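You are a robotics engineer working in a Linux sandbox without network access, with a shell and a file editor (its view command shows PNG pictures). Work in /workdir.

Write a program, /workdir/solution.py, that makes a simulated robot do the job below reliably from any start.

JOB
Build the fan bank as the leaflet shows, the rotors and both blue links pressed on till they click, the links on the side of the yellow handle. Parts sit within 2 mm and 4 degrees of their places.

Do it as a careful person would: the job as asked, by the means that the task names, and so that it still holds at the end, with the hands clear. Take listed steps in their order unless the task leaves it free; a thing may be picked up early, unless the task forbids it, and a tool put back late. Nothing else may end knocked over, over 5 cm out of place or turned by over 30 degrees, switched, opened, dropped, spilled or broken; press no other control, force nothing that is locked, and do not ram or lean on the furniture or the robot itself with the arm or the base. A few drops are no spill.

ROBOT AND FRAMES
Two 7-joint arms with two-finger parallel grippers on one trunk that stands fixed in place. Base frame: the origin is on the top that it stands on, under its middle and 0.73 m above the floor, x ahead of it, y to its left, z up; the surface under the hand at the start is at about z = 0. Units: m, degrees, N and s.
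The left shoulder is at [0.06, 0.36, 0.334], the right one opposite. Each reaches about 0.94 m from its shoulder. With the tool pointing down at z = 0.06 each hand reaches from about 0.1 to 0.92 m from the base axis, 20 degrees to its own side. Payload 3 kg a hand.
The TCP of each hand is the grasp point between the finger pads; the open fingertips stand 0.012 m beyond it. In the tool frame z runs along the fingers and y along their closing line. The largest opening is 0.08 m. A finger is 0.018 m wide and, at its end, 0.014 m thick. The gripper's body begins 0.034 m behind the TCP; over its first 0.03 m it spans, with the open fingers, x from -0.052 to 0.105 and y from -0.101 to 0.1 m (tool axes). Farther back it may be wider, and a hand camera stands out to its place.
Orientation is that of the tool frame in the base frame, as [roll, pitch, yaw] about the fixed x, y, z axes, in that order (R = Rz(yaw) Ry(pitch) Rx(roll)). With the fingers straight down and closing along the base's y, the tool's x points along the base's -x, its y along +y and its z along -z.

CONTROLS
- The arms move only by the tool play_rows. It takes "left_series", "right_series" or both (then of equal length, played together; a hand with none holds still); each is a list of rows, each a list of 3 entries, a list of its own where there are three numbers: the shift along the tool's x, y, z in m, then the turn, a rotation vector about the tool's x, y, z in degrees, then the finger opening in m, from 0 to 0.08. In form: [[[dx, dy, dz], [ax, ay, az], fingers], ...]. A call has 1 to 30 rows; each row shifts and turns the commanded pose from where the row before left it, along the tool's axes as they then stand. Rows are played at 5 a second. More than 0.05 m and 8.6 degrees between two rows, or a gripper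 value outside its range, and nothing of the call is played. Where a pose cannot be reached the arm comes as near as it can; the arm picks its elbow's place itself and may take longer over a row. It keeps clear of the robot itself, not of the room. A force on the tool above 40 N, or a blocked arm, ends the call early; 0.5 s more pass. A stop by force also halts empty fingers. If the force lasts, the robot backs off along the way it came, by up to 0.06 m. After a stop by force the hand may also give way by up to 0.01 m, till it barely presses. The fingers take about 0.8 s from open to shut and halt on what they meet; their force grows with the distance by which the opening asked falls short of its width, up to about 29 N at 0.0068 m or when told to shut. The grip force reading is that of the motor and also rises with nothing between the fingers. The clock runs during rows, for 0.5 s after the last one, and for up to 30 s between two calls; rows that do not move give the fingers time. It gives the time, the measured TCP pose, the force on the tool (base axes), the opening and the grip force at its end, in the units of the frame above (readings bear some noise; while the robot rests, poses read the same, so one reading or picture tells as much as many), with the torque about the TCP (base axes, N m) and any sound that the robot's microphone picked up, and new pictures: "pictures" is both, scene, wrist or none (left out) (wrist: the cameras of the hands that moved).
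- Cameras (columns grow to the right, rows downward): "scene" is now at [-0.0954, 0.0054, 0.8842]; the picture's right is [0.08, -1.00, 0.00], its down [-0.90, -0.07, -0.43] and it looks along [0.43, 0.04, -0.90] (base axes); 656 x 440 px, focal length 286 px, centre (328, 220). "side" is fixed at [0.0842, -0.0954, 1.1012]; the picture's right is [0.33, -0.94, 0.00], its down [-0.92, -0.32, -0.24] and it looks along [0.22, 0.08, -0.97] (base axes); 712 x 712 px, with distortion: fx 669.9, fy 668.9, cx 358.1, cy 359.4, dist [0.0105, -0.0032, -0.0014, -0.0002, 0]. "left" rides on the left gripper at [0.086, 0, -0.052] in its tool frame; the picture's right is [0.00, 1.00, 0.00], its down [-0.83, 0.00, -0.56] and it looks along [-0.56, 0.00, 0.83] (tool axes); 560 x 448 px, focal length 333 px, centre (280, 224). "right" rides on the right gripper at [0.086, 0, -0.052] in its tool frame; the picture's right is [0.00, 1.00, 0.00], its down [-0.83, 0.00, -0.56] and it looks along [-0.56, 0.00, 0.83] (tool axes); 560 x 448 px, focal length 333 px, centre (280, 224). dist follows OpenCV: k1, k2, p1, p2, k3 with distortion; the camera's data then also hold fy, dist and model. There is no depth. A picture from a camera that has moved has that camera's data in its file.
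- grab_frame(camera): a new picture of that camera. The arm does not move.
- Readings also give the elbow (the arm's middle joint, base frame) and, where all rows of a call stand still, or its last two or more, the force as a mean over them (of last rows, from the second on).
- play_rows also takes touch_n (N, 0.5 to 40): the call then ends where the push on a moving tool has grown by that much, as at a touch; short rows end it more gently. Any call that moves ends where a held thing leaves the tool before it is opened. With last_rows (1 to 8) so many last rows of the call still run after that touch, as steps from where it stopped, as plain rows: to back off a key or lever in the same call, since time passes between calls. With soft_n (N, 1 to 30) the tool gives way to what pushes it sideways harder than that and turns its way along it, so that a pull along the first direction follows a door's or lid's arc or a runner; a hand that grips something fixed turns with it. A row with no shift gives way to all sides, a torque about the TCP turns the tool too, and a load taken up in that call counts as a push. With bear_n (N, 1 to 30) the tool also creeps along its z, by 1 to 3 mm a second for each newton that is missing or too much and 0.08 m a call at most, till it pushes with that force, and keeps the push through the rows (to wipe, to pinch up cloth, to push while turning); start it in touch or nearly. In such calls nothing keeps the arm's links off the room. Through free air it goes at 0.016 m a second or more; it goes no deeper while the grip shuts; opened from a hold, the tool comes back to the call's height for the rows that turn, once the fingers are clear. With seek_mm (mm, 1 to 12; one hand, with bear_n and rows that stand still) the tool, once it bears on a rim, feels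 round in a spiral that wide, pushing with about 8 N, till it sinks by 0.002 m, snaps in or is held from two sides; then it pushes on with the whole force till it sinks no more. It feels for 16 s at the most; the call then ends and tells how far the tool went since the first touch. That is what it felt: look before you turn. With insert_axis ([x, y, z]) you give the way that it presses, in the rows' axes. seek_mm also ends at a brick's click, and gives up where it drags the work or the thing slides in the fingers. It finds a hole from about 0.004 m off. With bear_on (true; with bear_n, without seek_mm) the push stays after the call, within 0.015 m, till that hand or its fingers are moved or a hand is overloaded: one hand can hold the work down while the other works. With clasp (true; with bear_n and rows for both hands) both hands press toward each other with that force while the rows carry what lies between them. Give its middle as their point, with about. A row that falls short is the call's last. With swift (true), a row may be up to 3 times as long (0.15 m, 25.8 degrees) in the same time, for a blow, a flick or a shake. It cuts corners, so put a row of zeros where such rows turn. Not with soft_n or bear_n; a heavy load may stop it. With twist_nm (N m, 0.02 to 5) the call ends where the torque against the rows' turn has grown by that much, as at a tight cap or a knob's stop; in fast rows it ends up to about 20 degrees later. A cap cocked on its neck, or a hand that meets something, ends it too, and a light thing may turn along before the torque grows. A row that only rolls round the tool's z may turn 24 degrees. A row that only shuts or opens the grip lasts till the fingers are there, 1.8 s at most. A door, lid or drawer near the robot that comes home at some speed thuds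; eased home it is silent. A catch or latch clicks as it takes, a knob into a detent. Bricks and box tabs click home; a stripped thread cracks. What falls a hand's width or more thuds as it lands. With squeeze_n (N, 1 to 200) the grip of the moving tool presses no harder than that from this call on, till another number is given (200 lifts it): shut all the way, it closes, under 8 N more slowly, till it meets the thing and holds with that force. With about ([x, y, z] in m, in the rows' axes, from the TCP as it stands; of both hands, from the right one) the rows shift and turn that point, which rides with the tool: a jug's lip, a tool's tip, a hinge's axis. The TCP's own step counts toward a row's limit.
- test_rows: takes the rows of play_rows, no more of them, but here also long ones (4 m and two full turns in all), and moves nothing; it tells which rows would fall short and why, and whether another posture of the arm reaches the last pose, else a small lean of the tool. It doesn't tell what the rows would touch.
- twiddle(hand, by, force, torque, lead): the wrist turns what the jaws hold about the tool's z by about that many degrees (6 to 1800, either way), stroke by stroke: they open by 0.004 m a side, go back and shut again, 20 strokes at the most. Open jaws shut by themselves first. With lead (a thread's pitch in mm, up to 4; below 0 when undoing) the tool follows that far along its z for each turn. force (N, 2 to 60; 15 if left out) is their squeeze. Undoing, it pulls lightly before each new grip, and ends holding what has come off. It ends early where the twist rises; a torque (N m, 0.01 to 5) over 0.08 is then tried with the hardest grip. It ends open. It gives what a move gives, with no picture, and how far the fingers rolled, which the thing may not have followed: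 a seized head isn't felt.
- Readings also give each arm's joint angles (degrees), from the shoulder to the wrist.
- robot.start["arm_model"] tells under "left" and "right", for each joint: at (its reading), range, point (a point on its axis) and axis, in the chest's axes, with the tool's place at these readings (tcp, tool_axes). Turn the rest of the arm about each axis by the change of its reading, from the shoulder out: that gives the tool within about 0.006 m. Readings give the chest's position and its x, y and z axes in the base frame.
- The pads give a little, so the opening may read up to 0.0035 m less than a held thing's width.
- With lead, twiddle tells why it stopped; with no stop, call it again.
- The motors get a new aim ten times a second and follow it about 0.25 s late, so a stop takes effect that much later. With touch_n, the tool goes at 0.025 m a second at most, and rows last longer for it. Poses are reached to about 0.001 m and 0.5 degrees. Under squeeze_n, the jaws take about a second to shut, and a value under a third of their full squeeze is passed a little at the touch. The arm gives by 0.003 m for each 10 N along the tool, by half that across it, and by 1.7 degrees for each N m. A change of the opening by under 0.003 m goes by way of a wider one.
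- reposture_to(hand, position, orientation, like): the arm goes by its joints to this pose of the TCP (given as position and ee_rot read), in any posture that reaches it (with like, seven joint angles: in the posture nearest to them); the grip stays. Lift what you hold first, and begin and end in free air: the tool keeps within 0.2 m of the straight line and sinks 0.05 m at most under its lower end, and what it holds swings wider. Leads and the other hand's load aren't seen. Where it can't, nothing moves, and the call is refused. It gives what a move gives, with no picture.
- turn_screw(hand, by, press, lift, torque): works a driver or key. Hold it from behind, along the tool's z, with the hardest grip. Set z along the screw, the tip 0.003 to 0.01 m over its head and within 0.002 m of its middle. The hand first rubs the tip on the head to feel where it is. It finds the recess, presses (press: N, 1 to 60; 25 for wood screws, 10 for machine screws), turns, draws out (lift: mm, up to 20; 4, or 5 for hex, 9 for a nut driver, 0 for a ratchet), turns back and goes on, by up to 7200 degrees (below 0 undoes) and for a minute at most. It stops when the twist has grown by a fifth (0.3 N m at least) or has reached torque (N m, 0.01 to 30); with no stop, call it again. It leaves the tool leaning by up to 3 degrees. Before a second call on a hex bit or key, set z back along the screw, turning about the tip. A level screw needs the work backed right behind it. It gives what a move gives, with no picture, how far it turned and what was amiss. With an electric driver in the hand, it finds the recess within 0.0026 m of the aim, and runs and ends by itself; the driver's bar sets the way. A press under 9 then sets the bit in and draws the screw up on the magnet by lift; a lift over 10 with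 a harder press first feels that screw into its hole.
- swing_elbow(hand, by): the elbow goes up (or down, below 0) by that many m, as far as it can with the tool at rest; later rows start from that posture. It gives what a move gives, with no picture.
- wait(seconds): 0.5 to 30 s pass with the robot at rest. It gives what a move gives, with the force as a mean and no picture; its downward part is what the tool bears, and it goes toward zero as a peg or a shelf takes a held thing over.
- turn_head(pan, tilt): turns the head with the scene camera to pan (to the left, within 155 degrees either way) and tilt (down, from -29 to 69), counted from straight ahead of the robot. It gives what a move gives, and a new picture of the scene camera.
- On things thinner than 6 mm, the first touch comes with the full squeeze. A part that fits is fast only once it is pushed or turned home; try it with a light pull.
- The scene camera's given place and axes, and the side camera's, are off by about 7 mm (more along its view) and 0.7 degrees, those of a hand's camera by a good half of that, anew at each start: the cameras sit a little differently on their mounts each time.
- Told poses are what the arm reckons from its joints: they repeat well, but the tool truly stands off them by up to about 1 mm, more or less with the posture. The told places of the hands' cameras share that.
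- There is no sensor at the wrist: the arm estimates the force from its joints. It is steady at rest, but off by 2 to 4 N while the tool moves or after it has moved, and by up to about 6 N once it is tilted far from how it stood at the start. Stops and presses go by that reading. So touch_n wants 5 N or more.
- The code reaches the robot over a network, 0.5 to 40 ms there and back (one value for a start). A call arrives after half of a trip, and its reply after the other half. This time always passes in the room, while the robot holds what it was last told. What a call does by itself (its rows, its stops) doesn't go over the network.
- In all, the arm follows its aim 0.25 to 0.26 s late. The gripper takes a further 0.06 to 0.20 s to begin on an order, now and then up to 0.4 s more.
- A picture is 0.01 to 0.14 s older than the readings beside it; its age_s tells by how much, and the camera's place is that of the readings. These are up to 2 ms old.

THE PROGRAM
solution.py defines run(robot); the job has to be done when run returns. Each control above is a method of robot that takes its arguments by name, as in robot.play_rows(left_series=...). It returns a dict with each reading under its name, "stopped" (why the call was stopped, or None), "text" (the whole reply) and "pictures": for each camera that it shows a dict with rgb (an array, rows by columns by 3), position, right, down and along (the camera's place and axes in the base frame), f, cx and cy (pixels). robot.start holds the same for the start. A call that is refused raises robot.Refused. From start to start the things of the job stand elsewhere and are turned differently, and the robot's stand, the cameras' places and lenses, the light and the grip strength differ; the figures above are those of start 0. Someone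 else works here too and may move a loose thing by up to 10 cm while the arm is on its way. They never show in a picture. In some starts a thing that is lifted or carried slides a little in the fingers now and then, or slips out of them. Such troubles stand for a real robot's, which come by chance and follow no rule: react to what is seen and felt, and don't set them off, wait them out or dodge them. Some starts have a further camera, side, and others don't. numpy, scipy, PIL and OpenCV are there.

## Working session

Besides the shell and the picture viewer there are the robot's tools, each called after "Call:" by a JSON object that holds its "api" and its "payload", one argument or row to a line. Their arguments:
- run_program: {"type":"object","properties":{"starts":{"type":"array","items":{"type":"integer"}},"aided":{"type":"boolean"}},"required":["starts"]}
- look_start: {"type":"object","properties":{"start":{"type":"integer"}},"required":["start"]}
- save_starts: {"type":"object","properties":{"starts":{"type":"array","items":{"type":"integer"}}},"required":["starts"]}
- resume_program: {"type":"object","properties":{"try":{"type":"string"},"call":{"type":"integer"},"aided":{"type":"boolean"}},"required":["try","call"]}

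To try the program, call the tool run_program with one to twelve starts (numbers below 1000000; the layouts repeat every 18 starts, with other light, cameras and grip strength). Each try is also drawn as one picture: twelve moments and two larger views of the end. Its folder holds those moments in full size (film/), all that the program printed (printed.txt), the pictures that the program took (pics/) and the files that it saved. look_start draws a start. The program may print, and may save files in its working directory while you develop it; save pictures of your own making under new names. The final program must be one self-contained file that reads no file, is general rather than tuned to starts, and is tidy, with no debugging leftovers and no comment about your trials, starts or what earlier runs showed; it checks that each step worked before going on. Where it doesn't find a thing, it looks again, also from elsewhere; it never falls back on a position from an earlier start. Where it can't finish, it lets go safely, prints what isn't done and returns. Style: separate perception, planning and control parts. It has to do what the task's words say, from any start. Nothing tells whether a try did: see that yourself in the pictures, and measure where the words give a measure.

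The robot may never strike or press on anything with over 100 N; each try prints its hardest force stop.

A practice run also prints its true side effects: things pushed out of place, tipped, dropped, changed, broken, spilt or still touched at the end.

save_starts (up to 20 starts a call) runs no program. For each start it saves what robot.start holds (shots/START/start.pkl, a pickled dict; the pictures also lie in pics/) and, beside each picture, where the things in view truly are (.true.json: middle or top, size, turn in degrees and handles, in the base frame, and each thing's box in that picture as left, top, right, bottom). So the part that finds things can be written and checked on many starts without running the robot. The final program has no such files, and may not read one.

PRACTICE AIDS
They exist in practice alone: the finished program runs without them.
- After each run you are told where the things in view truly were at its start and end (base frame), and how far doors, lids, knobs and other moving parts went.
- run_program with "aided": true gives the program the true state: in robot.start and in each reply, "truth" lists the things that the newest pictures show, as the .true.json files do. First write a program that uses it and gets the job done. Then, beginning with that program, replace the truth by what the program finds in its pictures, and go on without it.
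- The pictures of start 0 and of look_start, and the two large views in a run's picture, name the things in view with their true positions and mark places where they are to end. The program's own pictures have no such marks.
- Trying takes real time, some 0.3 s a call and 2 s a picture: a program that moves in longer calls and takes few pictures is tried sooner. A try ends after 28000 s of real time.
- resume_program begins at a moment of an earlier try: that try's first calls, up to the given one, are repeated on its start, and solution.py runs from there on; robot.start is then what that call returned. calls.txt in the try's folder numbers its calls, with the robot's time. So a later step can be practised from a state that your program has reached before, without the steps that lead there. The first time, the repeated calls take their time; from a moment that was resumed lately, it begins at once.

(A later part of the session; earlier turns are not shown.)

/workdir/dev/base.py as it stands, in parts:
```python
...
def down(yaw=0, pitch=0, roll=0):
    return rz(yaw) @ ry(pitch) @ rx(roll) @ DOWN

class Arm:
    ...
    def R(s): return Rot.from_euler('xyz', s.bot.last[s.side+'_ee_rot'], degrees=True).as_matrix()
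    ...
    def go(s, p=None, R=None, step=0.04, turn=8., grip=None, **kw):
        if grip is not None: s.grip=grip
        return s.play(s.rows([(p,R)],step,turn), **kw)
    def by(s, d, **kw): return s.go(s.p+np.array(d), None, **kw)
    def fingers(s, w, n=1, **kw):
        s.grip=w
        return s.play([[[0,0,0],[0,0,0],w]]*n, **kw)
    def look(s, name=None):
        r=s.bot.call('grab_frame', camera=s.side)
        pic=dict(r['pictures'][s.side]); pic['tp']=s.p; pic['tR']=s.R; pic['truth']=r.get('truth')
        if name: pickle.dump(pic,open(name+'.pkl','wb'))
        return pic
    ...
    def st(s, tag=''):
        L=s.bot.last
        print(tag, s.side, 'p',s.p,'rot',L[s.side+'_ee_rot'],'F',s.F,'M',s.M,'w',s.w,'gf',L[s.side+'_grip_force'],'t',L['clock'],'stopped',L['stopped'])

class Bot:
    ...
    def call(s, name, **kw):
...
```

```bash
cd /workdir && cat dev/kin.py dev/base.py
```

```text
import numpy as np
from scipy.spatial.transform import Rotation as Rot

def unit(v):
    v = np.asarray(v, float)
    return v / np.maximum(np.linalg.norm(v, axis=-1, keepdims=True), 1e-12)

def spin(axis, angle):
    """Rotation matrices about one axis, for an array of angles in radians."""
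    x, y, z = axis
    K = np.array([[0, -z, y], [z, 0, -x], [-y, x, 0]])
    a = np.asarray(angle, float)[..., None, None]
    return np.eye(3) + np.sin(a) * K + (1 - np.cos(a)) * (K @ K)

def apply(R, v):
    return np.einsum('...ij,...j->...i', R, v)

def angle_about(axis, u, v):
    """Angle about the axis that takes u to v."""
    dot = lambda a, b: np.sum(a * b, -1)
    return np.arctan2(dot(np.cross(u, v), axis), dot(u, v) - dot(u, axis) * dot(v, axis))

def angles_for_dot(axis, u, v, value):
    """Both angles by which u turns about the axis so that its dot product with v is value (nan if none)."""
    dot = lambda a, b: np.sum(a * b, -1)
    along = dot(u, axis) * dot(v, axis)
    a, b = dot(u, v) - along, dot(np.cross(axis, u), v)
    with np.errstate(invalid='ignore', divide='ignore'):
        half = np.arccos((value - along) / np.hypot(a, b))
    return np.arctan2(b, a) + half, np.arctan2(b, a) - half

class Chain:
    def __init__(s, model, chest, axes):
        C = np.array(axes, float).T
        s.at = np.radians(model['at']); s.range = np.radians(model['range'])
        s.point = np.array(model['point']) @ C.T + chest
        s.axis = unit(np.array(model['axis']) @ C.T)
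        s.tcp = C @ model['tcp'] + chest
        s.tool = C @ np.array(model['tool_axes']).T
    def frames(s, q):
        q = np.atleast_2d(q); R = np.tile(np.eye(3), (len(q), 1, 1)); t = np.zeros((len(q), 3)); out = []
        for k in range(7):
            S = spin(s.axis[k], q[:, k] - s.at[k])
            t = t + apply(R, s.point[k] - S @ s.point[k]); R = R @ S
            out.append((R, t))
        return out
    def fk(s, q):
        R, t = s.frames(q)[-1]
        return apply(R, s.tcp) + t, R @ s.tool
    def joints(s, q):
        return np.stack([apply(R, s.point[k]) + t for k, (R, t) in enumerate(s.frames(q))], 1)
    def ik(s, p, R, step=3.0):
        a, P = s.axis, s.point
        S, W = P[1], P[5]
        d7 = np.arange(s.range[6, 0], s.range[6, 1], np.radians(step)) - s.at[6]
        G = R @ s.tool.T
        G6 = G @ spin(a[6], -d7)
        wrist = p + G @ (P[6] - s.tcp) + apply(G6, W - P[6]) - S
        u, v = W - P[3], S - P[3]
        out = []
        for d4 in angles_for_dot(a[3], u, v, (u @ u + v @ v - np.sum(wrist ** 2, 1)) / 2):
            R4 = spin(a[3], d4)
            reach = apply(R4, u) - v
            local = apply(R4.transpose(0, 2, 1), reach)
            seen = apply(G6.transpose(0, 2, 1), wrist)
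            for d6 in angles_for_dot(a[5], seen, a[4], local @ a[4]):
                R6 = spin(a[5], d6)
                d5 = angle_about(a[4], apply(R6, seen), local)
                G3 = G6 @ (R4 @ spin(a[4], d5) @ R6).transpose(0, 2, 1)
                upper = G3 @ a[2]
                for d2 in angles_for_dot(a[1], a[2], a[0], upper @ a[0]):
                    R2 = spin(a[1], d2)
                    d1 = angle_about(a[0], R2 @ a[2], upper)
                    R3 = (spin(a[0], d1) @ R2).transpose(0, 2, 1) @ G3
                    d3 = angle_about(a[2], a[1], R3 @ a[1])
                    out.append(np.stack([d1, d2, d3, d4, d5, d6, d7], 1))
        q = np.concatenate(out) + s.at
        mid = s.range.mean(1)
        q = (q - mid + np.pi) % (2 * np.pi) - np.pi + mid
        with np.errstate(invalid='ignore'):
            return q[np.all((q > s.range[:, 0]) & (q < s.range[:, 1]), 1)]
import numpy as np, cv2, pickle
from scipy.spatial.transform import Rotation as Rot

def rz(d): return Rot.from_euler('z', d, degrees=True).as_matrix()
def ry(d): return Rot.from_euler('y', d, degrees=True).as_matrix()
def rx(d): return Rot.from_euler('x', d, degrees=True).as_matrix()
DOWN = np.diag([-1.,1,-1])
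CAMP = np.array([0.086,0,-0.052])
CAMA = np.array([-0.5624,0,0.8269])
def down(yaw=0, pitch=0, roll=0):
    return rz(yaw) @ ry(pitch) @ rx(roll) @ DOWN

class Arm:
    def __init__(s, bot, side):
        s.bot=bot; s.side=side; s.grip=0.08
    @property
    def p(s): return np.array(s.bot.last[s.side+'_position'])
    @property
    def R(s): return Rot.from_euler('xyz', s.bot.last[s.side+'_ee_rot'], degrees=True).as_matrix()
    @property
    def F(s): return np.array(s.bot.last[s.side+'_wrist_force'])
    @property
    def M(s): return np.array(s.bot.last[s.side+'_moment'])
    @property
    def w(s): return s.bot.last[s.side+'_width']
    @property
    def q(s): return s.bot.last[s.side+'_joint angles']
    def rows(s, way, step=0.04, turn=8., grip=None):
        p,R=s.p,s.R; out=[]
        for (p1,R1) in way:
            p1=np.array(p if p1 is None else p1,float); R1=R if R1 is None else R1
            rv=Rot.from_matrix(R.T@R1).as_rotvec()
            n=max(1,int(np.ceil(np.linalg.norm(p1-p)/step)),int(np.ceil(np.degrees(np.linalg.norm(rv))/turn)))
            d=(p1-p)/n; dR=Rot.from_rotvec(rv/n).as_matrix()
            for i in range(n):
                out.append([(R.T@d).tolist(), np.degrees(rv/n).tolist(), s.grip])
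                R=R@dR
            p=p1;R=R1
        return out
    def play(s, rows, **kw):
        for i in range(0,len(rows),30):
            r=s.bot.call('play_rows', **{s.side+'_series':rows[i:i+30]}, **kw)
            if r['stopped']: break
        return r
    def go(s, p=None, R=None, step=0.04, turn=8., grip=None, **kw):
        if grip is not None: s.grip=grip
        return s.play(s.rows([(p,R)],step,turn), **kw)
    def by(s, d, **kw): return s.go(s.p+np.array(d), None, **kw)
    def fingers(s, w, n=1, **kw):
        s.grip=w
        return s.play([[[0,0,0],[0,0,0],w]]*n, **kw)
    def look(s, name=None):
        r=s.bot.call('grab_frame', camera=s.side)
        pic=dict(r['pictures'][s.side]); pic['tp']=s.p; pic['tR']=s.R; pic['truth']=r.get('truth')
        if name: pickle.dump(pic,open(name+'.pkl','wb'))
        return pic
    def view(s, target, dist, R, name=None):
        cam=np.array(target)-dist*(R@CAMA)
        s.go(cam-R@CAMP, R)
        return s.look(name)
    def st(s, tag=''):
        L=s.bot.last
        print(tag, s.side, 'p',s.p,'rot',L[s.side+'_ee_rot'],'F',s.F,'M',s.M,'w',s.w,'gf',L[s.side+'_grip_force'],'t',L['clock'],'stopped',L['stopped'])

class Bot:
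    def __init__(s, robot, verbose=False):
        s.robot=robot; s.last=dict(robot.start); s.L=Arm(s,'left'); s.R=Arm(s,'right'); s.verbose=verbose; s.n=0
        s.L.grip=min(0.08,s.L.w); s.R.grip=min(0.08,s.R.w)
    def call(s, name, **kw):
        r=getattr(s.robot,name)(**kw)
        s.n+=1
        s.last.update(r)
        if s.verbose:
            extra=[l for l in r['text'].split('\n') if not l.startswith(('left_','right_','chest','head','clock'))]
            if extra: print('[%d %s]'%(s.n,name),' | '.join(extra)[:600])
        return r

def chains(robot):
    d=robot.start
    return {k:Chain(d['arm_model'][k],d['chest position'],d['chest axes']) for k in ('left','right')}
def rpy(R): return Rot.from_matrix(R).as_euler('xyz',degrees=True).tolist()
def repost(b,arm,p,R,q):
    try:
        r=b.call('reposture_to',hand=arm.side,position=list(map(float,p)),orientation=rpy(R),like=np.degrees(q).tolist())
        print('   asked',np.degrees(q).round(),'got',arm.q,'t',r['clock'], 'p',arm.p)
        return True
    except b.robot.Refused as e:
        print('   refused',np.degrees(q).round(),e); return False
def best(c,p,R,pred=None):
    q=c.ik(np.array(p,float),R)
    if pred is not None and len(q): q=q[pred(np.degrees(q))]
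    if not len(q): return None
    m=np.minimum(q-c.range[:,0],c.range[:,1]-q).min(1)
    return q[np.argmax(m)]
```

View /workdir/start0/pics/000_scene.png

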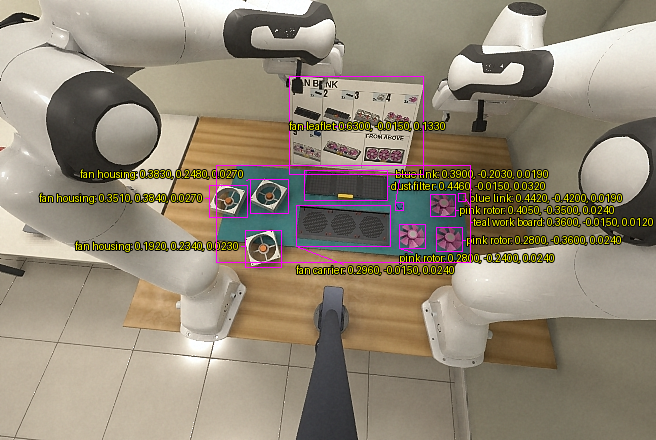

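View /workdir/start0/pics/000_side.png

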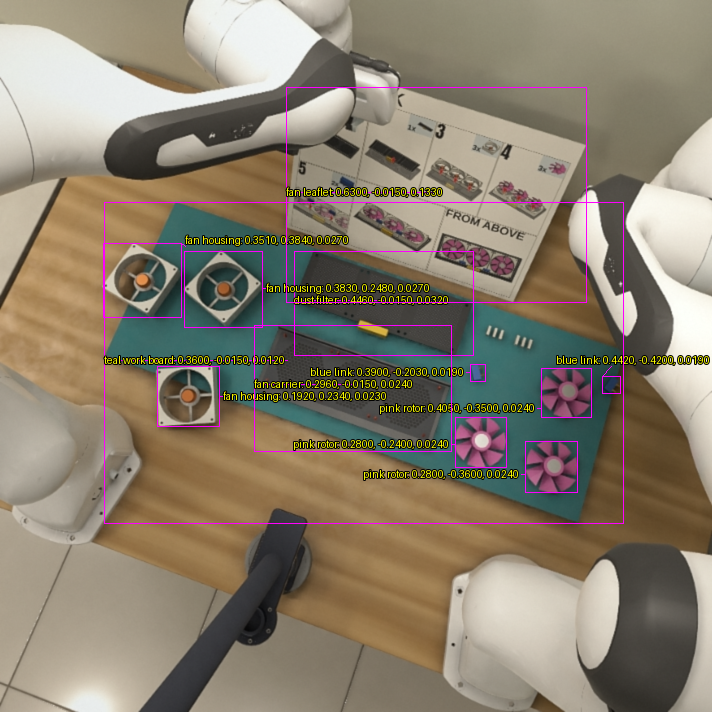

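```bash
cd /workdir && cat dev/tools.py dev/geo.py dev/mont.py dev/t_cal.py dev/t_col.py; cat shots/0/pics/*scene.true.json | head -80
```

```text
import pickle,glob,os,json
np.set_printoptions(precision=3,suppress=True,linewidth=170)
def draw(view,outlines,pose,sc=2,box=None,found=True):
    im=cv2.resize(view.rgb[...,::-1],None,fx=sc,fy=sc,interpolation=cv2.INTER_CUBIC)
    m=Matches(view,outlines,pose,2); px=view.project(pose(m.points)); h=m.hits(pose)
    for p,ok in zip(px,h):
        q=(p+0.5)*sc-0.5
        cv2.circle(im,(int(q[0]*16),int(q[1]*16)),14,(0,255,0) if ok else (0,0,255),-1,cv2.LINE_AA,4)
    if box is not None and len(px):
        c=(px.min(0)+px.max(0))/2*sc; w,h=box
        im=cv2.getRectSubPix(im,(w,h),(float(c[0]),float(c[1])))
    return im[::-1,::-1].copy()
def grid(ims,cols,name='a'):
    H=max(i.shape[0] for i in ims);W=max(i.shape[1] for i in ims)
    ims=[cv2.copyMakeBorder(i,0,H-i.shape[0],0,W-i.shape[1],0) for i in ims]
    while len(ims)%cols: ims.append(np.zeros_like(ims[0]))
    cv2.imwrite('/workdir/v/'+name+'.png',np.vstack([np.hstack(ims[i:i+cols]) for i in range(0,len(ims),cols)]))
def load(f): return pickle.load(open(f,'rb'))
def ps(p): return '%s rpy %s'%((p.p*1000).round(2),Rotation.from_matrix(p.R).as_euler('xyz',degrees=True).round(2))
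import numpy as np,cv2,pickle
def proj(pic,P):
    P=np.asarray(P,float)-pic['position']
    x,y,z=P@pic['right'],P@pic['down'],P@pic['along']
    x,y=x/z,y/z
    if 'dist' in pic:
        k1,k2,p1,p2,k3=pic['dist']; r2=x*x+y*y; f=1+k1*r2+k2*r2**2+k3*r2**3
        x,y=x*f+2*p1*x*y+p2*(r2+2*x*x), y*f+p1*(r2+2*y*y)+2*p2*x*y
    return np.stack([pic['cx']+pic['f']*x,pic['cy']+pic.get('fy',pic['f'])*y],-1)
def ortho(pic,z,x0,x1,y0,y1,res,grid=None):
    xs=np.arange(x1,x0,-res); ys=np.arange(y1,y0,-res)
    X,Y=np.meshgrid(xs,ys,indexing='ij')
    uv=proj(pic,np.stack([X,Y,np.full_like(X,z)],-1)).astype(np.float32)
    im=cv2.remap(pic['rgb'],uv[...,0],uv[...,1],cv2.INTER_CUBIC)[...,::-1].copy()
    if grid:
        for x in np.arange(np.ceil(x0/grid),x1/grid)*grid:
            r=int(round((x1-x)/res)); cv2.line(im,(0,r),(im.shape[1],r),(0,255,255),1); cv2.putText(im,'%.3g'%x,(2,r-2),0,0.4,(0,0,255),1)
        for y in np.arange(np.ceil(y0/grid),y1/grid)*grid:
            r=int(round((y1-y)/res)); cv2.line(im,(r,0),(r,im.shape[0]),(0,255,255),1); cv2.putText(im,'%.3g'%y,(r+2,12),0,0.4,(0,0,255),1)
    return im
def start(s): return pickle.load(open(f'/workdir/shots/{s}/start.pkl','rb'))
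import sys,pickle,cv2,numpy as np,os
# usage: mont.py out dir cols scale names...
out,d,cols,sc=sys.argv[1],sys.argv[2],int(sys.argv[3]),float(sys.argv[4])
ims=[]
for n in sys.argv[5:]:
    if n.endswith('.png'): im=cv2.imread(os.path.join(d,n))
    else: im=pickle.load(open(os.path.join(d,n+'.pkl'),'rb'))['rgb'][::-1,::-1,::-1].copy()
    im=cv2.resize(im,None,fx=sc,fy=sc,interpolation=cv2.INTER_CUBIC if sc>1 else cv2.INTER_AREA)
    cv2.putText(im,n,(5,20),0,0.6,(0,0,255),2); ims.append(im)
H=max(i.shape[0] for i in ims);W=max(i.shape[1] for i in ims)
ims=[cv2.copyMakeBorder(i,0,H-i.shape[0],0,W-i.shape[1],0) for i in ims]
while len(ims)%cols: ims.append(np.zeros_like(ims[0]))
cv2.imwrite('v/'+out+'.png',np.vstack([np.hstack(ims[i:i+cols]) for i in range(0,len(ims),cols)]))
for f in ('p1_base','p3_edges','tools'): exec(open(f'/workdir/dev/{f}.py').read())
D='/workdir/runs/004_start0/'
def fingers(pic,w=80):
    T=Pose(pic['tp'],pic['tR']); out=[]
    for s in (1,-1):
        out.append((T,Solid(np.vstack([corners((-10,10),(s*(w/2-2),s*(w/2+15)),(-10,12)),corners((-12,12),(s*(w/2+8),s*(w/2+28)),(-37,))]))))
    return out
def pins(g):
    pitch,hole,row,r,h1,h2,r2=g
    return [(sx*row/2,k*pitch+sy*hole/2) for sx in(-1,1) for k in(-1,0,1) for sy in(-1,1)]
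def pinverts(g):
    pitch,hole,row,r,h1,h2,r2=g
    return [lathe([(r,0),(r,h1),(r2,h2)],at,16) for at in pins(g)]
g0=np.array([93.5,82.5,82.5,2.0,12,16,1.0])
def init(v,guess,g):
    red=v.channel('red'); n,lab,st,cen=cv2.connectedComponentsWithStats((red>35).astype(np.uint8))
    cen=cen[1:][(st[1:,4]>10)&(st[1:,4]<700)]
    P=v.project(guess(np.array([[*a,7] for a in pins(g)])*MM))
    best=None
    for c in cen:
        for p in P:
            d=c-p
            if np.linalg.norm(d)<25:
                s=np.minimum(np.linalg.norm(P[:,None]+d-cen[None],axis=2).min(1),6).sum()
                if best is None or s<best[0]: best=(s,d)
    d=best[1]; dep=v.camera.inv()(guess.p)[2]
    return guess.shifted(v.camera.R@np.r_[d/v.focal*dep,0])
res={}
g=g0.copy()
for side,names in (('L',['c%d'%i for i in range(10)]),('R',['rc%d'%i for i in range(4)])):
    views=[View(load(D+n+'.pkl'),None,fingers(load(D+n+'.pkl'))) for n in names]
    C0=level([0.295,-0.015,0.017])
    out=[Outline('pin',v,'red',1,spacing=2) for v in pinverts(g)]
    poses=[fit_model(v,out,C0,spread(20,20,5,5),start=init(v,C0,g)).pose for v in views]
    x=np.zeros(12+7)
    for it in range(4):
        V=pinverts(g); data=[]
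        for v,p in zip(views,poses):
            per=[]
            for k,vv in enumerate(V):
                m=Matches(v,[Outline('pin',vv,'red',1,spacing=2)],p,2.5); ok=m.weights>0.5
                if ok.sum()>5: per.append((k,m.normals[ok],m.found[ok]))
            data.append(per)
        def f(x,free=False):
            gg=g0+x[12:19]*1000*(1 if side=='L' else 0) if side=='L' else g
            V=pinverts(gg); C=C0.nudged(x[:6]); M=Pose().nudged(x[6:12]); r=[]
            for v,per in zip(views,data):
                for k,n,fo in per:
                    px=v.project(C(V[k]),v.told@M)
                    r.append((px@n.T).max(0)-dot(fo,n))
            return np.concatenate(r)
        s=least_squares(f,x,loss='soft_l1',f_scale=0.5,x_scale=1e-3,diff_step=None); x=s.x
        if side=='L': g=g0+x[12:]*1000
        C=C0.nudged(x[:6]); M=Pose().nudged(x[6:12])
        for v in views: v.camera=v.told@M
        out=[Outline('pin',v,'red',1,spacing=2) for v in pinverts(g)]
        poses=[fit_model(v,out,p,spread(20,20,5,5),start=C if it else C).pose for v,p in zip(views,poses)]
        print(side,'rms',s.fun.std().round(3),'g',g,'C',ps(C),'M',ps(M))
    for n,p in zip(names,poses): print(n,ps(p))
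    res[side]=(M.p,M.R)
    if side=='L': grid([draw(v,out,C,1.5) for v in views[:4]],2)
pickle.dump(res,open('/workdir/dev/mount0.pkl','wb'))
import sys; sys.path.insert(0,'/workdir/dev')
for f in ('p1_base','p3_edges','tools'): exec(open(f'/workdir/dev/{f}.py').read())
def truth(s):
    th={}
    for f in glob.glob(f'/workdir/shots/{s}/pics/*.true.json'):
        for t in json.load(open(f))['things']: th[(t['name'],tuple(t['centre']))]=t
    return list(th.values())
if __name__=='__main__':
  for cam in ('scene','side'):
    rows={}
    for s in range(18):
        v=View(load(f'/workdir/shots/{s}/start.pkl')['pictures'][cam]); im=v.rgb.astype(np.float32); T=truth(s)
        B=np.array([t for t in T if 'board' in t['name']][0]['centre'])
        def pick(p,score,r=0.02,n=3):
            c=v.project(np.array(p)); k=int(r*v.focal[0]/np.linalg.norm(v.camera.p-p))+1
            w=im[int(c[1])-k:int(c[1])+k+1,int(c[0])-k:int(c[0])+k+1].reshape(-1,3)
            if score is None: return np.median(w,0)
            return w[np.argsort(-w@np.array(score))[:n]].mean(0)
        def add(k,c): rows.setdefault(k,[]).append(c)
        add('teal',pick(B+[0.0,-0.25,0],None)); add('wood',pick(B+[-0.19,0.05,0],None,0.01)); add('woodR',pick(B+[0.2,-0.5,0],None,0.01))
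        add('carrier',pick(B+[-0.06,0,0],None)); add('paper',pick(B+[0.178,0,0.01],(1,1,1),0.015))
        for t in T:
            p=np.array(t['centre'])
            if 'link' in t['name']: add('link',pick(p,(0,-1,1),0.03))
            if 'housing' in t['name']: add('hub',pick(p,(1,-1,0),0.025,8)); add('white',pick(p,(0,0,1),0.06,30))
            if 'rotor' in t['name'] and p[0]>0.3: add('pink',pick(p,(.5,-1,.5),0.04,100))
            if 'filter' in t['name']: add('handle',pick(p,(0,1,-1),0.07,10))
    for k,c in rows.items():
        c=np.array(c,np.float32); h=cv2.cvtColor(c[None]/255,cv2.COLOR_RGB2HSV)[0]
        print(cam,k.ljust(8),'H',np.percentile(h[:,0],[0,10,50,90,100]).round(),'S',np.percentile(h[:,1],[0,10,50,90,100]).round(2),'V',np.percentile(h[:,2],[0,10,50,90,100]).round(2))
{"time_s": 0.0, "things": [{"name": "dust filter", "centre": [0.446, -0.015, 0.032], "size": [0.288, 0.108, 0.018], "yaw": -90.0, "tilt": 0, "foot_top_z": [0.023, 0.041], "box": [304, 170, 387, 200]}, {"name": "fan housing", "centre": [0.192, 0.234, 0.023], "size": [0.092, 0.092, 0.025], "yaw": 23.0, "tilt": 11, "foot_top_z": [0.0, 0.047], "box": [245, 230, 281, 267]}, {"name": "fan housing", "centre": [0.351, 0.384, 0.027], "size": [0.092, 0.092, 0.025], "yaw": -101.0, "tilt": 0, "foot_top_z": [0.014, 0.039], "box": [209, 185, 247, 217]}, {"name": "fan housing", "centre": [0.383, 0.248, 0.027], "size": [0.092, 0.092, 0.025], "yaw": -21.0, "tilt": 0, "foot_top_z": [0.014, 0.039], "box": [250, 179, 288, 213]}, {"name": "pink rotor", "centre": [0.28, -0.24, 0.024], "size": [0.083, 0.083, 0.02], "yaw": -90.0, "tilt": 0, "foot_top_z": [0.014, 0.034], "box": [399, 224, 425, 248]}, {"name": "pink rotor", "centre": [0.28, -0.36, 0.024], "size": [0.083, 0.083, 0.02], "yaw": -90.0, "tilt": 0,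 "foot_top_z": [0.014, 0.034], "box": [436, 227, 462, 251]}, {"name": "pink rotor", "centre": [0.405, -0.35, 0.024], "size": [0.083, 0.083, 0.02], "yaw": -90.0, "tilt": 0, "foot_top_z": [0.014, 0.034], "box": [430, 194, 455, 216]}, {"name": "blue link", "centre": [0.442, -0.42, 0.019], "size": [0.026, 0.009, 0.02], "yaw": 162.0, "tilt": 90, "foot_top_z": [0.014, 0.023], "box": [458, 193, 465, 201]}, {"name": "blue link", "centre": [0.39, -0.203, 0.019], "size": [0.026, 0.009, 0.02], "yaw": -150.0, "tilt": 90, "foot_top_z": [0.014, 0.023], "box": [395, 202, 403, 210]}, {"name": "fan leaflet", "centre": [0.63, -0.015, 0.133], "size": [0.42, 0.193, 0.265], "yaw": -90.0, "tilt": 0, "foot_top_z": [0.0, 0.265], "box": [289, 76, 423, 174]}, {"name": "teal work board", "centre": [0.36, -0.015, 0.012], "size": [0.82, 0.3, 0.023], "yaw": -90.0, "tilt": 0, "foot_top_z": [0.0, 0.023], "box": [216, 165, 470, 262]}, {"name": "fan carrier", "centre": [0.296, -0.015, 0.024], "size": [0.304, 0.116, 0.02], "yaw": -90.0, "tilt": 0, "foot_top_z": [0.014, 0.034], "box": [296, 205, 390, 246]}]}
```

```bash
cd /workdir && cat dev/t_dim.py dev/t_dim2.py dev/t_dim3.py dev/e3.py
```

```text
for f in ('p1_base','p3_edges','tools'): exec(open(f'/workdir/dev/{f}.py').read())
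D='/workdir/runs/004_start0/'
mo=load('/workdir/dev/mount0.pkl'); M={k:Pose(*v) for k,v in mo.items()}
# move the right mount along the tool's z so that both arms agree on the carrier's height
M['R']=M['R'].shifted(np.array([0,-0.5624,0.8269])*(24.26-19.59)*MM)
print(ps(M['R']))
def fingers(pic,w=80):
    T=Pose(pic['tp'],pic['tR']); out=[]
    for s in (1,-1):
        out.append((T,Solid(np.vstack([corners((-10,10),(s*(w/2-2),s*(w/2+15)),(-10,12)),corners((-12,12),(s*(w/2+8),s*(w/2+28)),(-37,))]))))
    return out
def V(n,side):
    p=load(D+n+'.pkl'); return View(p,told_camera(p)@M[side],fingers(p))
def dimfit(views,build,g0,P0,names,reaches=(6,4,3,2,2),free=(1,1,1,1,1,1)):
    g0=np.array(g0,float); x=np.zeros(6+len(g0)); free=np.array(free)
    for reach in reaches:
        out=build(g0+x[6:]*1000); P=P0.nudged(x[:6]*free); data=[]
        for v in views:
            for k,o in enumerate(out):
                m=Matches(v,[o],P,reach); ok=m.weights>0.3
                if ok.sum()>3: data.append((v,k,m.normals[ok],m.found[ok]))
        def f(x):
            out=build(g0+x[6:]*1000); P=P0.nudged(x[:6]*free)
            return np.concatenate([(v.project(P(out[k].vertices))@n.T).max(0)-dot(fo,n) for v,k,n,fo in data]+[x*100])
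        s=least_squares(f,x,loss='cauchy',f_scale=reach/4,x_scale=1e-3); x=s.x
    g=g0+x[6:]*1000; P=P0.nudged(x[:6]*free)
    print('med',np.median(np.abs(s.fun)).round(3),ps(P),dict(zip(names.split(),g.round(2).tolist())))
    return build(g),P
def rrect(a,b,r,z,at=(0,0)):
    return np.vstack([circle(r,z,(at[0]+sx*(a/2-r),at[1]+sy*(b/2-r)),16) for sx in (-1,1) for sy in (-1,1)])
if __name__=='__main__':
    ims=[]
    # housing, origin at the middle of its top face
    def hous(g):
        w,rc,bore,hp,hr,sr,sz0,sz1,sz2,sr2,dr,dz=g
        o=[Outline('top',rrect(w,w,rc,0),'light',1),Outline('bore',circle(bore,0,n=72),'light',-1)]
        o+=[Outline('hole',circle(hr,0,(sx*hp/2,sy*hp/2)),'light',-1,spacing=1.5) for sx in(-1,1) for sy in (-1,1)]
        o+=[Outline('hub',lathe([(sr,sz0),(sr,sz1),(sr2,sz2)],n=36),'red',1,spacing=2)]
        return o
    vs=[V('h%d'%i,'L') for i in range(5)]
    o,P=dimfit(vs,hous,[92,3,42.8,82.5,2.2,9.5,-21,-13,-10,8,14,-21],level([0.383,0.248,0.039],-20.5),'w rc bore hp hr sr sz0 sz1 sz2 sr2 dr dz')
    ims+=[draw(vs[i],o,P,2,(600,560)) for i in (0,2,3)]
    def filt(g):
        x0,x1,L,hr,hx0,hx1,hl,hz0,hz1=g
        o=[Outline('plate',corners((x0,x1),(-L/2,L/2),(-3,0)),'green',-1)]
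        o+=[Outline('hole',circle(hr,0,(sx*41.25,k*94+sy*41.25)),'light',-1,spacing=1.5) for sx in(-1,1) for k in(-1,0,1) for sy in (-1,1)]
        o+=[Outline('handle',corners((hx0,hx1),(-hl/2,hl/2),(hz0,hz1)),'yellow',1)]
        return o
    vs=[V('f%d'%i,'L') for i in range(5)]
    o,P=dimfit(vs,filt,[-48,48,288,2.7,-58,-48,50,-3,15],level([0.450,-0.0155,0.026],0),'x0 x1 L hr hx0 hx1 hl hz0 hz1')
    ims+=[draw(vs[i],o,P,1.1,(600,560)) for i in (0,3,4)]
    def link(g):
        a,b,h,pp,r0,r1,z1,r2,z2=g
        body=corners((-a/2,a/2),(-b/2,b/2),(0,h))
        return [Outline('body',body,'blue',1,spacing=2)]+[Outline('pin',lathe([(r0,0),(r1,-z1),(r1,-z1-1),(r2,-z2)],(s*pp/2,0),12),'yellow',1,behind=[Solid(body)],spacing=1.5) for s in(-1,1)]
    vs=[V('l%d'%i,'R') for i in range(5)]
    R0=turn(Z,-150)@turn(X,90)
    o,P=dimfit(vs,link,[26,9,13,11.5,1.3,1.8,2.5,0.6,7],Pose(np.array([0.390,-0.203,0.0185])+R0@[0,0,-0.003],R0),'a b h pp r0 r1 z1 r2 z2',reaches=(8,6,4,3,2,2))
    ims+=[draw(vs[i],o,P,5,(600,400)) for i in (0,1,3)]
    grid(ims,3)
__name__='x'
exec(open('/workdir/dev/t_dim.py').read())
ims=[]
def hub(g):
    sr,sz0,sz1,sz2,sr2,dr=g
    s=lathe([(sr,sz0),(sr,sz1),(sr2,sz2)],n=36)
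    return [Outline('hub',s,'red',1,spacing=2),Outline('top',circle(sr2,sz2,n=36),'light',0,spacing=2),Outline('disc',lathe([(dr,-25),(dr,sz0)],n=36),'light',1,behind=[Solid(s)])]
vs=[V('h%d'%i,'L') for i in range(5)]
o,P=dimfit(vs,hub,[11.3,-22,-13,-10,9.5,16.5],level([0.38274,0.24719,0.0391],-20.5),'sr sz0 sz1 sz2 sr2 dr',free=(0,)*6)
ims+=[draw(vs[i],o,P,4,(450,400)) for i in (0,1,2,3)]
def rot(g):
    lr,hr,hz=g
    return [Outline('label',circle(lr,0,n=48),'pink',-1,spacing=2),Outline('cap',lathe([(hr-0.8,0),(hr,-0.8)],n=48),'light',0,spacing=2)]
vs=[V('r%d'%i,'R') for i in range(4)]
o,P=dimfit(vs,rot,[11,15.5,0],level([0.405,-0.35,0.034],0),'lr hr hz',free=(1,1,1,0,0,0))
ims+=[draw(vs[i],o,P,2.0,(450,400)) for i in (0,1,2,3)]
def rack(g):
    l,t,p,q,h=g
    return [Outline('rib',corners((-l/2,l/2),(s*q/2+k*p-t/2,s*q/2+k*p+t/2),(0,h)),'green',-1,spacing=2) for s in(-1,1) for k in(-1,0,1)]
vs=[V('k%d'%i,'R') for i in range(3)]
for v in vs[:1]:
    w=v.channel('light'); n,lab,st,cen=cv2.connectedComponentsWithStats((w>130).astype(np.uint8))
    c=v.on_plane(cen[1:][(st[1:,4]>50)&(st[1:,4]<700)],0.023); print(c)
o,P=dimfit(vs,rack,[16,3,11,50,9],level([0.48,-0.24,0.014],0),'l t p q h',free=(1,1,0,0,0,1))
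ims+=[draw(vs[i],o,P,1.6,(450,400)) for i in (0,1,2)]
def car(g):
    x0,x1,L,lx=g
    return [Outline('plate',np.vstack([corners((x0,x1),(-L/2,L/2),(-5,0)),corners((lx,x1),(-L/2,L/2),(15,))]),'green',-1)]
vs=[V('c%d'%i,'L') for i in range(10)]
o,P=dimfit(vs,car,[-62,54,304,51],level([0.29973,-0.01575,0.0196],-0.07),'x0 x1 L lx',free=(0,)*6)
ims+=[draw(vs[0],o,P,0.85,(450,400))]
import sys; sys.path.insert(0,'/workdir/dev')
for w in (80,40,20,0):
    p=load(D+'w%d.pkl'%w); v=View(p,told_camera(p)@M['R']); T=Pose(p['tp'],p['tR'])
    im=cv2.resize(p['rgb'][...,::-1],None,fx=2,fy=2,interpolation=cv2.INTER_CUBIC); im=(255*(im/255)**0.6).astype(np.uint8)
    for s in (1,-1):
        C=corners((-9,9),(s*w/2,s*(w/2+14)),(-9,12)); px=(v.project(T(C))+0.5)*2
        for i in range(8):
            for j in range(i):
                if bin(i^j).count('1')==1: cv2.line(im,tuple(px[i].astype(int)),tuple(px[j].astype(int)),(0,255,0),1)
    x=int(v.project(T([0,0.04*w/80,0]))[0]*2)
    ims.append(im[496:896,max(0,x-225):x+225][::-1,::-1].copy())
grid(ims,4)
__name__='x'
exec(open('/workdir/dev/t_dim.py').read())
vs=[V('r%d'%i,'R') for i in range(4)]+[V('l2','R'),V('l3','R')]
C=np.array([0.40511,-0.35016,0.0144])
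# colour carving: height of the pink solid in polar cells, folded by the 7-fold symmetry
rs=np.arange(16,44,2.); an=np.arange(0,360/7,360/7/16); zs=np.arange(0,22,0.5)
R_,A_,Z_=np.meshgrid(rs,an,zs,indexing='ij')
occ=np.ones(R_.shape,bool); votes=np.zeros(R_.shape)
for v in vs:
    for k in range(7):
        a=np.radians(A_+k*360/7); P=(np.stack([R_*np.cos(a),R_*np.sin(a),Z_],-1)*MM+C).reshape(-1,3)
        seen=v.sees(P); px=v.project(P); pk=v.sample('pink',px); gr=v.sample('green',px)
        votes+=(seen&(gr>8)).reshape(R_.shape)
occ=votes<1
print('     ',an.round())
for i,r in enumerate(rs): print(r,'top',np.array([zs[o].max() if o.any() else -1 for o in occ[i]]))
for i,r in enumerate(rs[::3]): print(r,'bot',np.array([zs[o].min() if o.any() else -1 for o in occ[i*3]]))
def rack(g):
    l,t,p,q,h=g
    return [Outline('rib',corners((-l/2,l/2),(s*q/2+k*p-t/2,s*q/2+k*p+t/2),(0,h)),'green',-1,spacing=2) for s in(-1,1) for k in(-1,0,1)]
o,P=dimfit([V('k%d'%i,'R') for i in range(3)],rack,[16,3.5,11,50,9],level([0.465,-0.235,0.014],0),'l t p q h',free=(1,1,0,0,0,1))
def car(g):
    x0,x1,L,lx=g
    return [Outline('plate',np.vstack([corners((x0,x1),(-L/2,L/2),(-5,0)),corners((lx,x1),(-L/2,L/2),(15,))]),'green',-1)]
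def run(robot):
    b=Bot(robot,False); L,R=b.L,b.R
    R.go([0.45,-0.35,0.3],down())
    L.go([0.40,0.10,0.34],down())
    def shot(arm,t,d,Rm,name):
        cam=np.array(t)-d*(Rm@CAMA)
        arm.go(cam-Rm@CAMP,Rm); arm.fingers(0.08,1)
        if b.last['stopped']: print(name,b.last['stopped'])
        arm.look(name)
    C=[0.296,-0.015,0.02]
    i=0
    for yaw,pitch,d in ((0,0,0.22),(0,25,0.22),(-45,0,0.22),(-90,0,0.22),(-135,0,0.2),(-180,0,0.2),(-180,-20,0.2),(-90,0,0.16),(0,0,0.16),(40,0,0.2)):
        shot(L,C,d,down(yaw,pitch),'c%d'%i); i+=1
    for i,(t,yaw,pitch,d) in enumerate((([0.42,-0.015,0.03],0,0,0.17),([0.42,-0.015,0.03],0,15,0.2),([0.42,0.03,0.03],-60,0,0.2),([0.42,-0.015,0.03],-90,0,0.2),([0.40,-0.015,0.03],-170,0,0.2))):
        shot(L,t,d,down(yaw,pitch),'f%d'%i)
    H=[0.383,0.248,0.03]
    for i,(yaw,pitch,d) in enumerate(((-170,0,0.15),(-90,0,0.15),(0,0,0.15),(0,30,0.15),(0,0,0.22))):
        shot(L,H,d,down(yaw,pitch),'h%d'%i)
    L.go([0.45,0.35,0.3],down())
    for i,(yaw,pitch,d) in enumerate(((0,0,0.22),(90,0,0.22),(170,0,0.2),(90,0,0.16))):
        shot(R,C,d,down(yaw,pitch),'rc%d'%i)
    for i,(yaw,pitch,d) in enumerate(((120,0,0.125),(60,0,0.125),(0,0,0.125),(-60,0,0.125),(0,30,0.13))):
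        shot(R,[0.39,-0.203,0.02],d,down(yaw,pitch),'l%d'%i)
    for i,(yaw,pitch,d) in enumerate(((0,0,0.14),(50,0,0.14),(0,-15,0.15))):
        shot(R,[0.475,-0.245,0.02],d,down(yaw,pitch),'k%d'%i)
    for i,(yaw,pitch,d) in enumerate(((0,0,0.14),(70,0,0.14),(0,30,0.14),(0,-15,0.15))):
        shot(R,[0.405,-0.35,0.03],d,down(yaw,pitch),'r%d'%i)
    R.go([0.42,-0.3,0.2],down())
    for w in (0.08,0.04,0.02,0.0):
        R.fingers(w,3); R.look('w%d'%int(w*1000)); R.st()
    # clearance of the tilted hand over the board
    for pitch in (0,40,48,56,-25,-32,-40):
        R.go([0.39,-0.275,0.13],down(90 if False else 0,pitch))
        R.go([0.39 if pitch>0 else 0.47,-0.29 if pitch<=0 else -0.28,0.08],down(0,pitch)) if False else None
    R.go([0.42,-0.3,0.2],down())
    L.fingers(0.0,2)
    L.go([0.48,0.40,0.15],down())
    for yaw,pitch in ((0,0),(0,40),(0,48),(0,56),(180,-25),(180,-32),(180,-40)):
        Rm=down(-yaw+(0.01 if yaw else 0),pitch)
        L.go([0.50,0.52,0.12],None); L.go(None,Rm)
        L.go([0.50,0.52,0.05],Rm); L.by([0,0,-0.05],touch_n=6); L.st('tilt %d'%pitch)
        L.by([0,0,0.08])
```

```bash
cd /workdir && cat > dev/e4.py <<'EOF'
def run(robot):
    b=Bot(robot,True); L,R=b.L,b.R
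    def settle(arm,p,Rm,n=2):
        for i in range(n): arm.go(p,Rm)
    def snap(tag):
        r=b.call('grab_frame',camera='side')
        print(tag,[(t['name'],t['centre'],t['yaw'],t['tilt']) for t in r['truth'] if 'board' not in t['name'] and 'leaf' not in t['name']])
    R.go([0.45,-0.35,0.3],down())
    C=np.array([0.29973,-0.01575,0.019])
    F=np.array([0.4517,-0.0157,0.026])
    # filter, lengthwise by the handle
    g=np.array([-0.054,0,0.0145])
    L.go(F+g+[0,0,0.08],down(),grip=0.066); settle(L,F+g+[0,0,0.03],down()); L.look('a0')
    settle(L,F+g,down(),1); L.st('at filter')
    L.fingers(0.0,2); L.st('gripped'); L.look('a1')
    L.by([0,0,0.05],step=0.015); L.st('lifted'); L.look('a2'); snap('filter up')
    settle(L,C+g+[0,0,0.003+0.022],down()); L.look('a3'); snap('filter over')
    L.go(C+g+[0,0,0.001],down(),touch_n=6); L.st('filter down'); L.look('a4')
    L.fingers(0.06,2); L.by([0,0,0.08]); snap('filter placed'); L.look('a5')
    # housing by hub
    H=np.array([0.38274,0.24719,0.039]); hy=-20.5
    gh=np.array([0,0,-0.008])
    L.go(H+[0,0,0.06],down(hy),grip=0.036); settle(L,H+[0,0,0.025],down(hy)); L.look('b0')
    L.go(H+gh,down(hy),touch_n=6); L.st('at housing')
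    L.fingers(0.0,2); L.st('gripped'); L.look('b1')
    L.by([0,0,0.06],step=0.02); L.st('lifted'); L.look('b2'); snap('housing up')
    T=C+[0,0,0.028]
    settle(L,T+gh+[0,0,0.02],down()); L.look('b3'); snap('housing over')
    L.go(T+gh+[0,0,-0.002],down(),touch_n=6); L.st('housing down'); L.look('b4')
    L.fingers(0.036,2); L.by([0,0,0.08]); snap('housing placed'); L.look('b5')
    L.go([0.42,0.35,0.3],down())
    # rotor by its hub
    P=np.array([0.40511,-0.35016,0.034]); gr=np.array([0,0,0.005])
    R.go(P+[0,0,0.06],down(),grip=0.045); settle(R,P+[0,0,0.025],down()); R.look('c0')
    R.go(P+gr,down(),touch_n=6); R.st('at rotor')
    R.fingers(0.0,2); R.st('gripped'); R.look('c1')
    R.by([0,0,0.06],step=0.02); R.st('lifted'); R.look('c2'); snap('rotor up')
    T=np.array([0.2997,-0.0155,0.047])
    settle(R,T+gr+[0,0,0.025],down()); R.look('c3'); snap('rotor over')
    for f in (6,10,15,20,30):
        r=R.go(T+gr+[0,0,-0.008],down(),touch_n=f); R.st('rotor down %d'%f); print(r['text'])
        if 'click' in r['text']: break
    R.look('c4')
    R.fingers(0.045,2); R.by([0,0,0.08]); snap('rotor placed'); R.look('c5')
EOF
cat dev/kin.py dev/base.py dev/e4.py > solution.py
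```

```text
(no output)
```

Call:
{"api": "run_program", "payload": {
  "starts": [0],
  "aided": true
}}

```text
start 0: the program ran to its end; ended at 50 s after 66 calls; force stops 0; side effects: none; picture: runs/005_start0/film.png
truly, at the start (base frame, m): dust filter middle [0.446, -0.015, 0.032], turned -90.0 degrees; fan housing middle [0.192, 0.234, 0.023], turned 23.0 degrees; fan housing middle [0.351, 0.384, 0.027], turned -101.0 degrees; fan housing middle [0.383, 0.248, 0.027], turned -21.0 degrees; pink rotor middle [0.28, -0.24, 0.024], turned -90.0 degrees; pink rotor middle [0.28, -0.36, 0.024], turned -90.0 degrees; pink rotor middle [0.405, -0.35, 0.024], turned -90.0 degrees; blue link middle [0.442, -0.42, 0.019], turned 162.0 degrees; blue link middle [0.39, -0.203, 0.019], turned -150.0 degrees; fan leaflet middle [0.63, -0.015, 0.133], turned -90.0 degrees; teal work board middle [0.36, -0.015, 0.012], turned -90.0 degrees; fan carrier middle [0.296, -0.015, 0.024], turned -90.0 degrees
truly, at the end (base frame, m): dust filter middle [0.294, -0.016, 0.028], turned -90.0 degrees; fan housing middle [0.192, 0.234, 0.023], turned 23.0 degrees; fan housing middle [0.351, 0.384, 0.027], turned -101.0 degrees; fan housing middle [0.3, -0.016, 0.035], turned 0.0 degrees; pink rotor middle [0.28, -0.24, 0.024], turned -90.0 degrees; pink rotor middle [0.28, -0.36, 0.024], turned -90.0 degrees; pink rotor middle [0.3, -0.016, 0.036], turned -90.0 degrees; blue link middle [0.442, -0.42, 0.019], turned 162.0 degrees; blue link middle [0.39, -0.203, 0.019], turned -150.0 degrees; fan carrier middle [0.296, -0.015, 0.024], turned -90.0 degrees; teal work board middle [0.36, -0.015, 0.012], turned -90.0 degrees; fan leaflet middle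 [0.63, -0.015, 0.133], turned -90.0 degrees
les: [21.4, -33.1, -19.3, 154.1, -12.1, 58.2, 11.5]
left_elbow: [-0.03, 0.4239, 0.6408]
right_position: [0.2997, -0.0152, 0.0507]
right_ee_rot: [-180.0, 0.0, -180.0]
right_wrist_force: [0.1, -0.7, -0.2]
right_moment: [0.05, -0.08, 0.0]
right_width: 0.0306
right_grip_force: 28.6
right_joint angles: [34.8, 17.2, 16.2, 150.5, -20.4, 13.7, 70.1]
right_elbow: [0.186, -0.2449, 0.612]
right joints allow a turn about the tool's z of: [110.0, -310.0]
chest position: [0.0001, -0.0001, 0.334]
chest axes: [[1.0, 0.0, 0.0], [0.0, 1.0, 0.0], [0.0, 0.0, 1.0]]
head pan, tilt: [4.7, 64.5]
stopped in row 1 (right hand): the force on the tool changed by as much as was asked; the commanded pose now lies on the row's line, as far along as the tool got
[61 play_rows] right joints allow a turn about the tool's z of: [110.0, -310.0]
rotor down 30 right p [ 0.3    -0.0152  0.0506] rot [179.9, 0.1, -179.9] F [-1.6 -2.9 18.8] M [-0.07  0.07 -0.05] w 0.0306 gf 29.2 t 47.1 stopped None
clock: 47.1
left_position: [0.4204, 0.3495, 0.3002]
left_ee_rot: [-179.9, -0.1, 180.0]
left_wrist_force: [-1.5, 1.0, 0.2]
left_moment: [-0.12, -0.02, -0.28]
left_width: 0.0361
left_grip_force: 0.0
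left_joint angles: [21.4, -33.1, -19.3, 154.1, -12.1, 58.2, 11.5]
left_elbow: [-0.03, 0.4239, 0.6408]
right_position: [0.3, -0.0152, 0.0506]
right_ee_rot: [179.9, 0.1, -179.9]
right_wrist_force: [-1.6, -2.9, 18.8]
right_moment: [-0.07, 0.07, -0.05]
right_width: 0.0306
right_grip_force: 29.2
right_joint angles: [34.9, 17.2, 16.0, 150.5, -20.6, 13.5, 70.2]
right_elbow: [0.1859, -0.2441, 0.6121]
right joints allow a turn about the tool's z of: [110.0, -310.0]
chest position: [-0.0, -0.0001, 0.334]
chest axes: [[1.0, 0.0, 0.0002], [0.0, 1.0, 0.0], [-0.0002, 0.0, 1.0]]
head pan, tilt: [4.7, 64.5]
[62 grab_frame] taken
[63 play_rows] right joints allow a turn about the tool's z of: [110.0, -310.0]
[64 play_rows] right joints allow a turn about the tool's z of: [60.0, -310.0]
[65 grab_frame] taken
rotor placed [('dust filter', [0.294, -0.016, 0.028], -90.0, 0), ('fan housing', [0.192, 0.234, 0.023], 23.0, 11), ('fan housing', [0.351, 0.384, 0.027], -101.0, 0), ('fan housing', [0.3, -0.016, 0.035], 0.0, 0), ('pink rotor', [0.28, -0.24, 0.024], -90.0, 0), ('pink rotor', [0.28, -0.36, 0.024], -90.0, 0), ('pink rotor', [0.3, -0.016, 0.036], -90.0, 0), ('blue link', [0.442, -0.42, 0.019], 162.0, 90), ('blue link', [0.39, -0.203, 0.019], -150.0, 90), ('fan carrier', [0.296, -0.015, 0.024], -90.0, 0)]
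[66 grab_frame] taken
```

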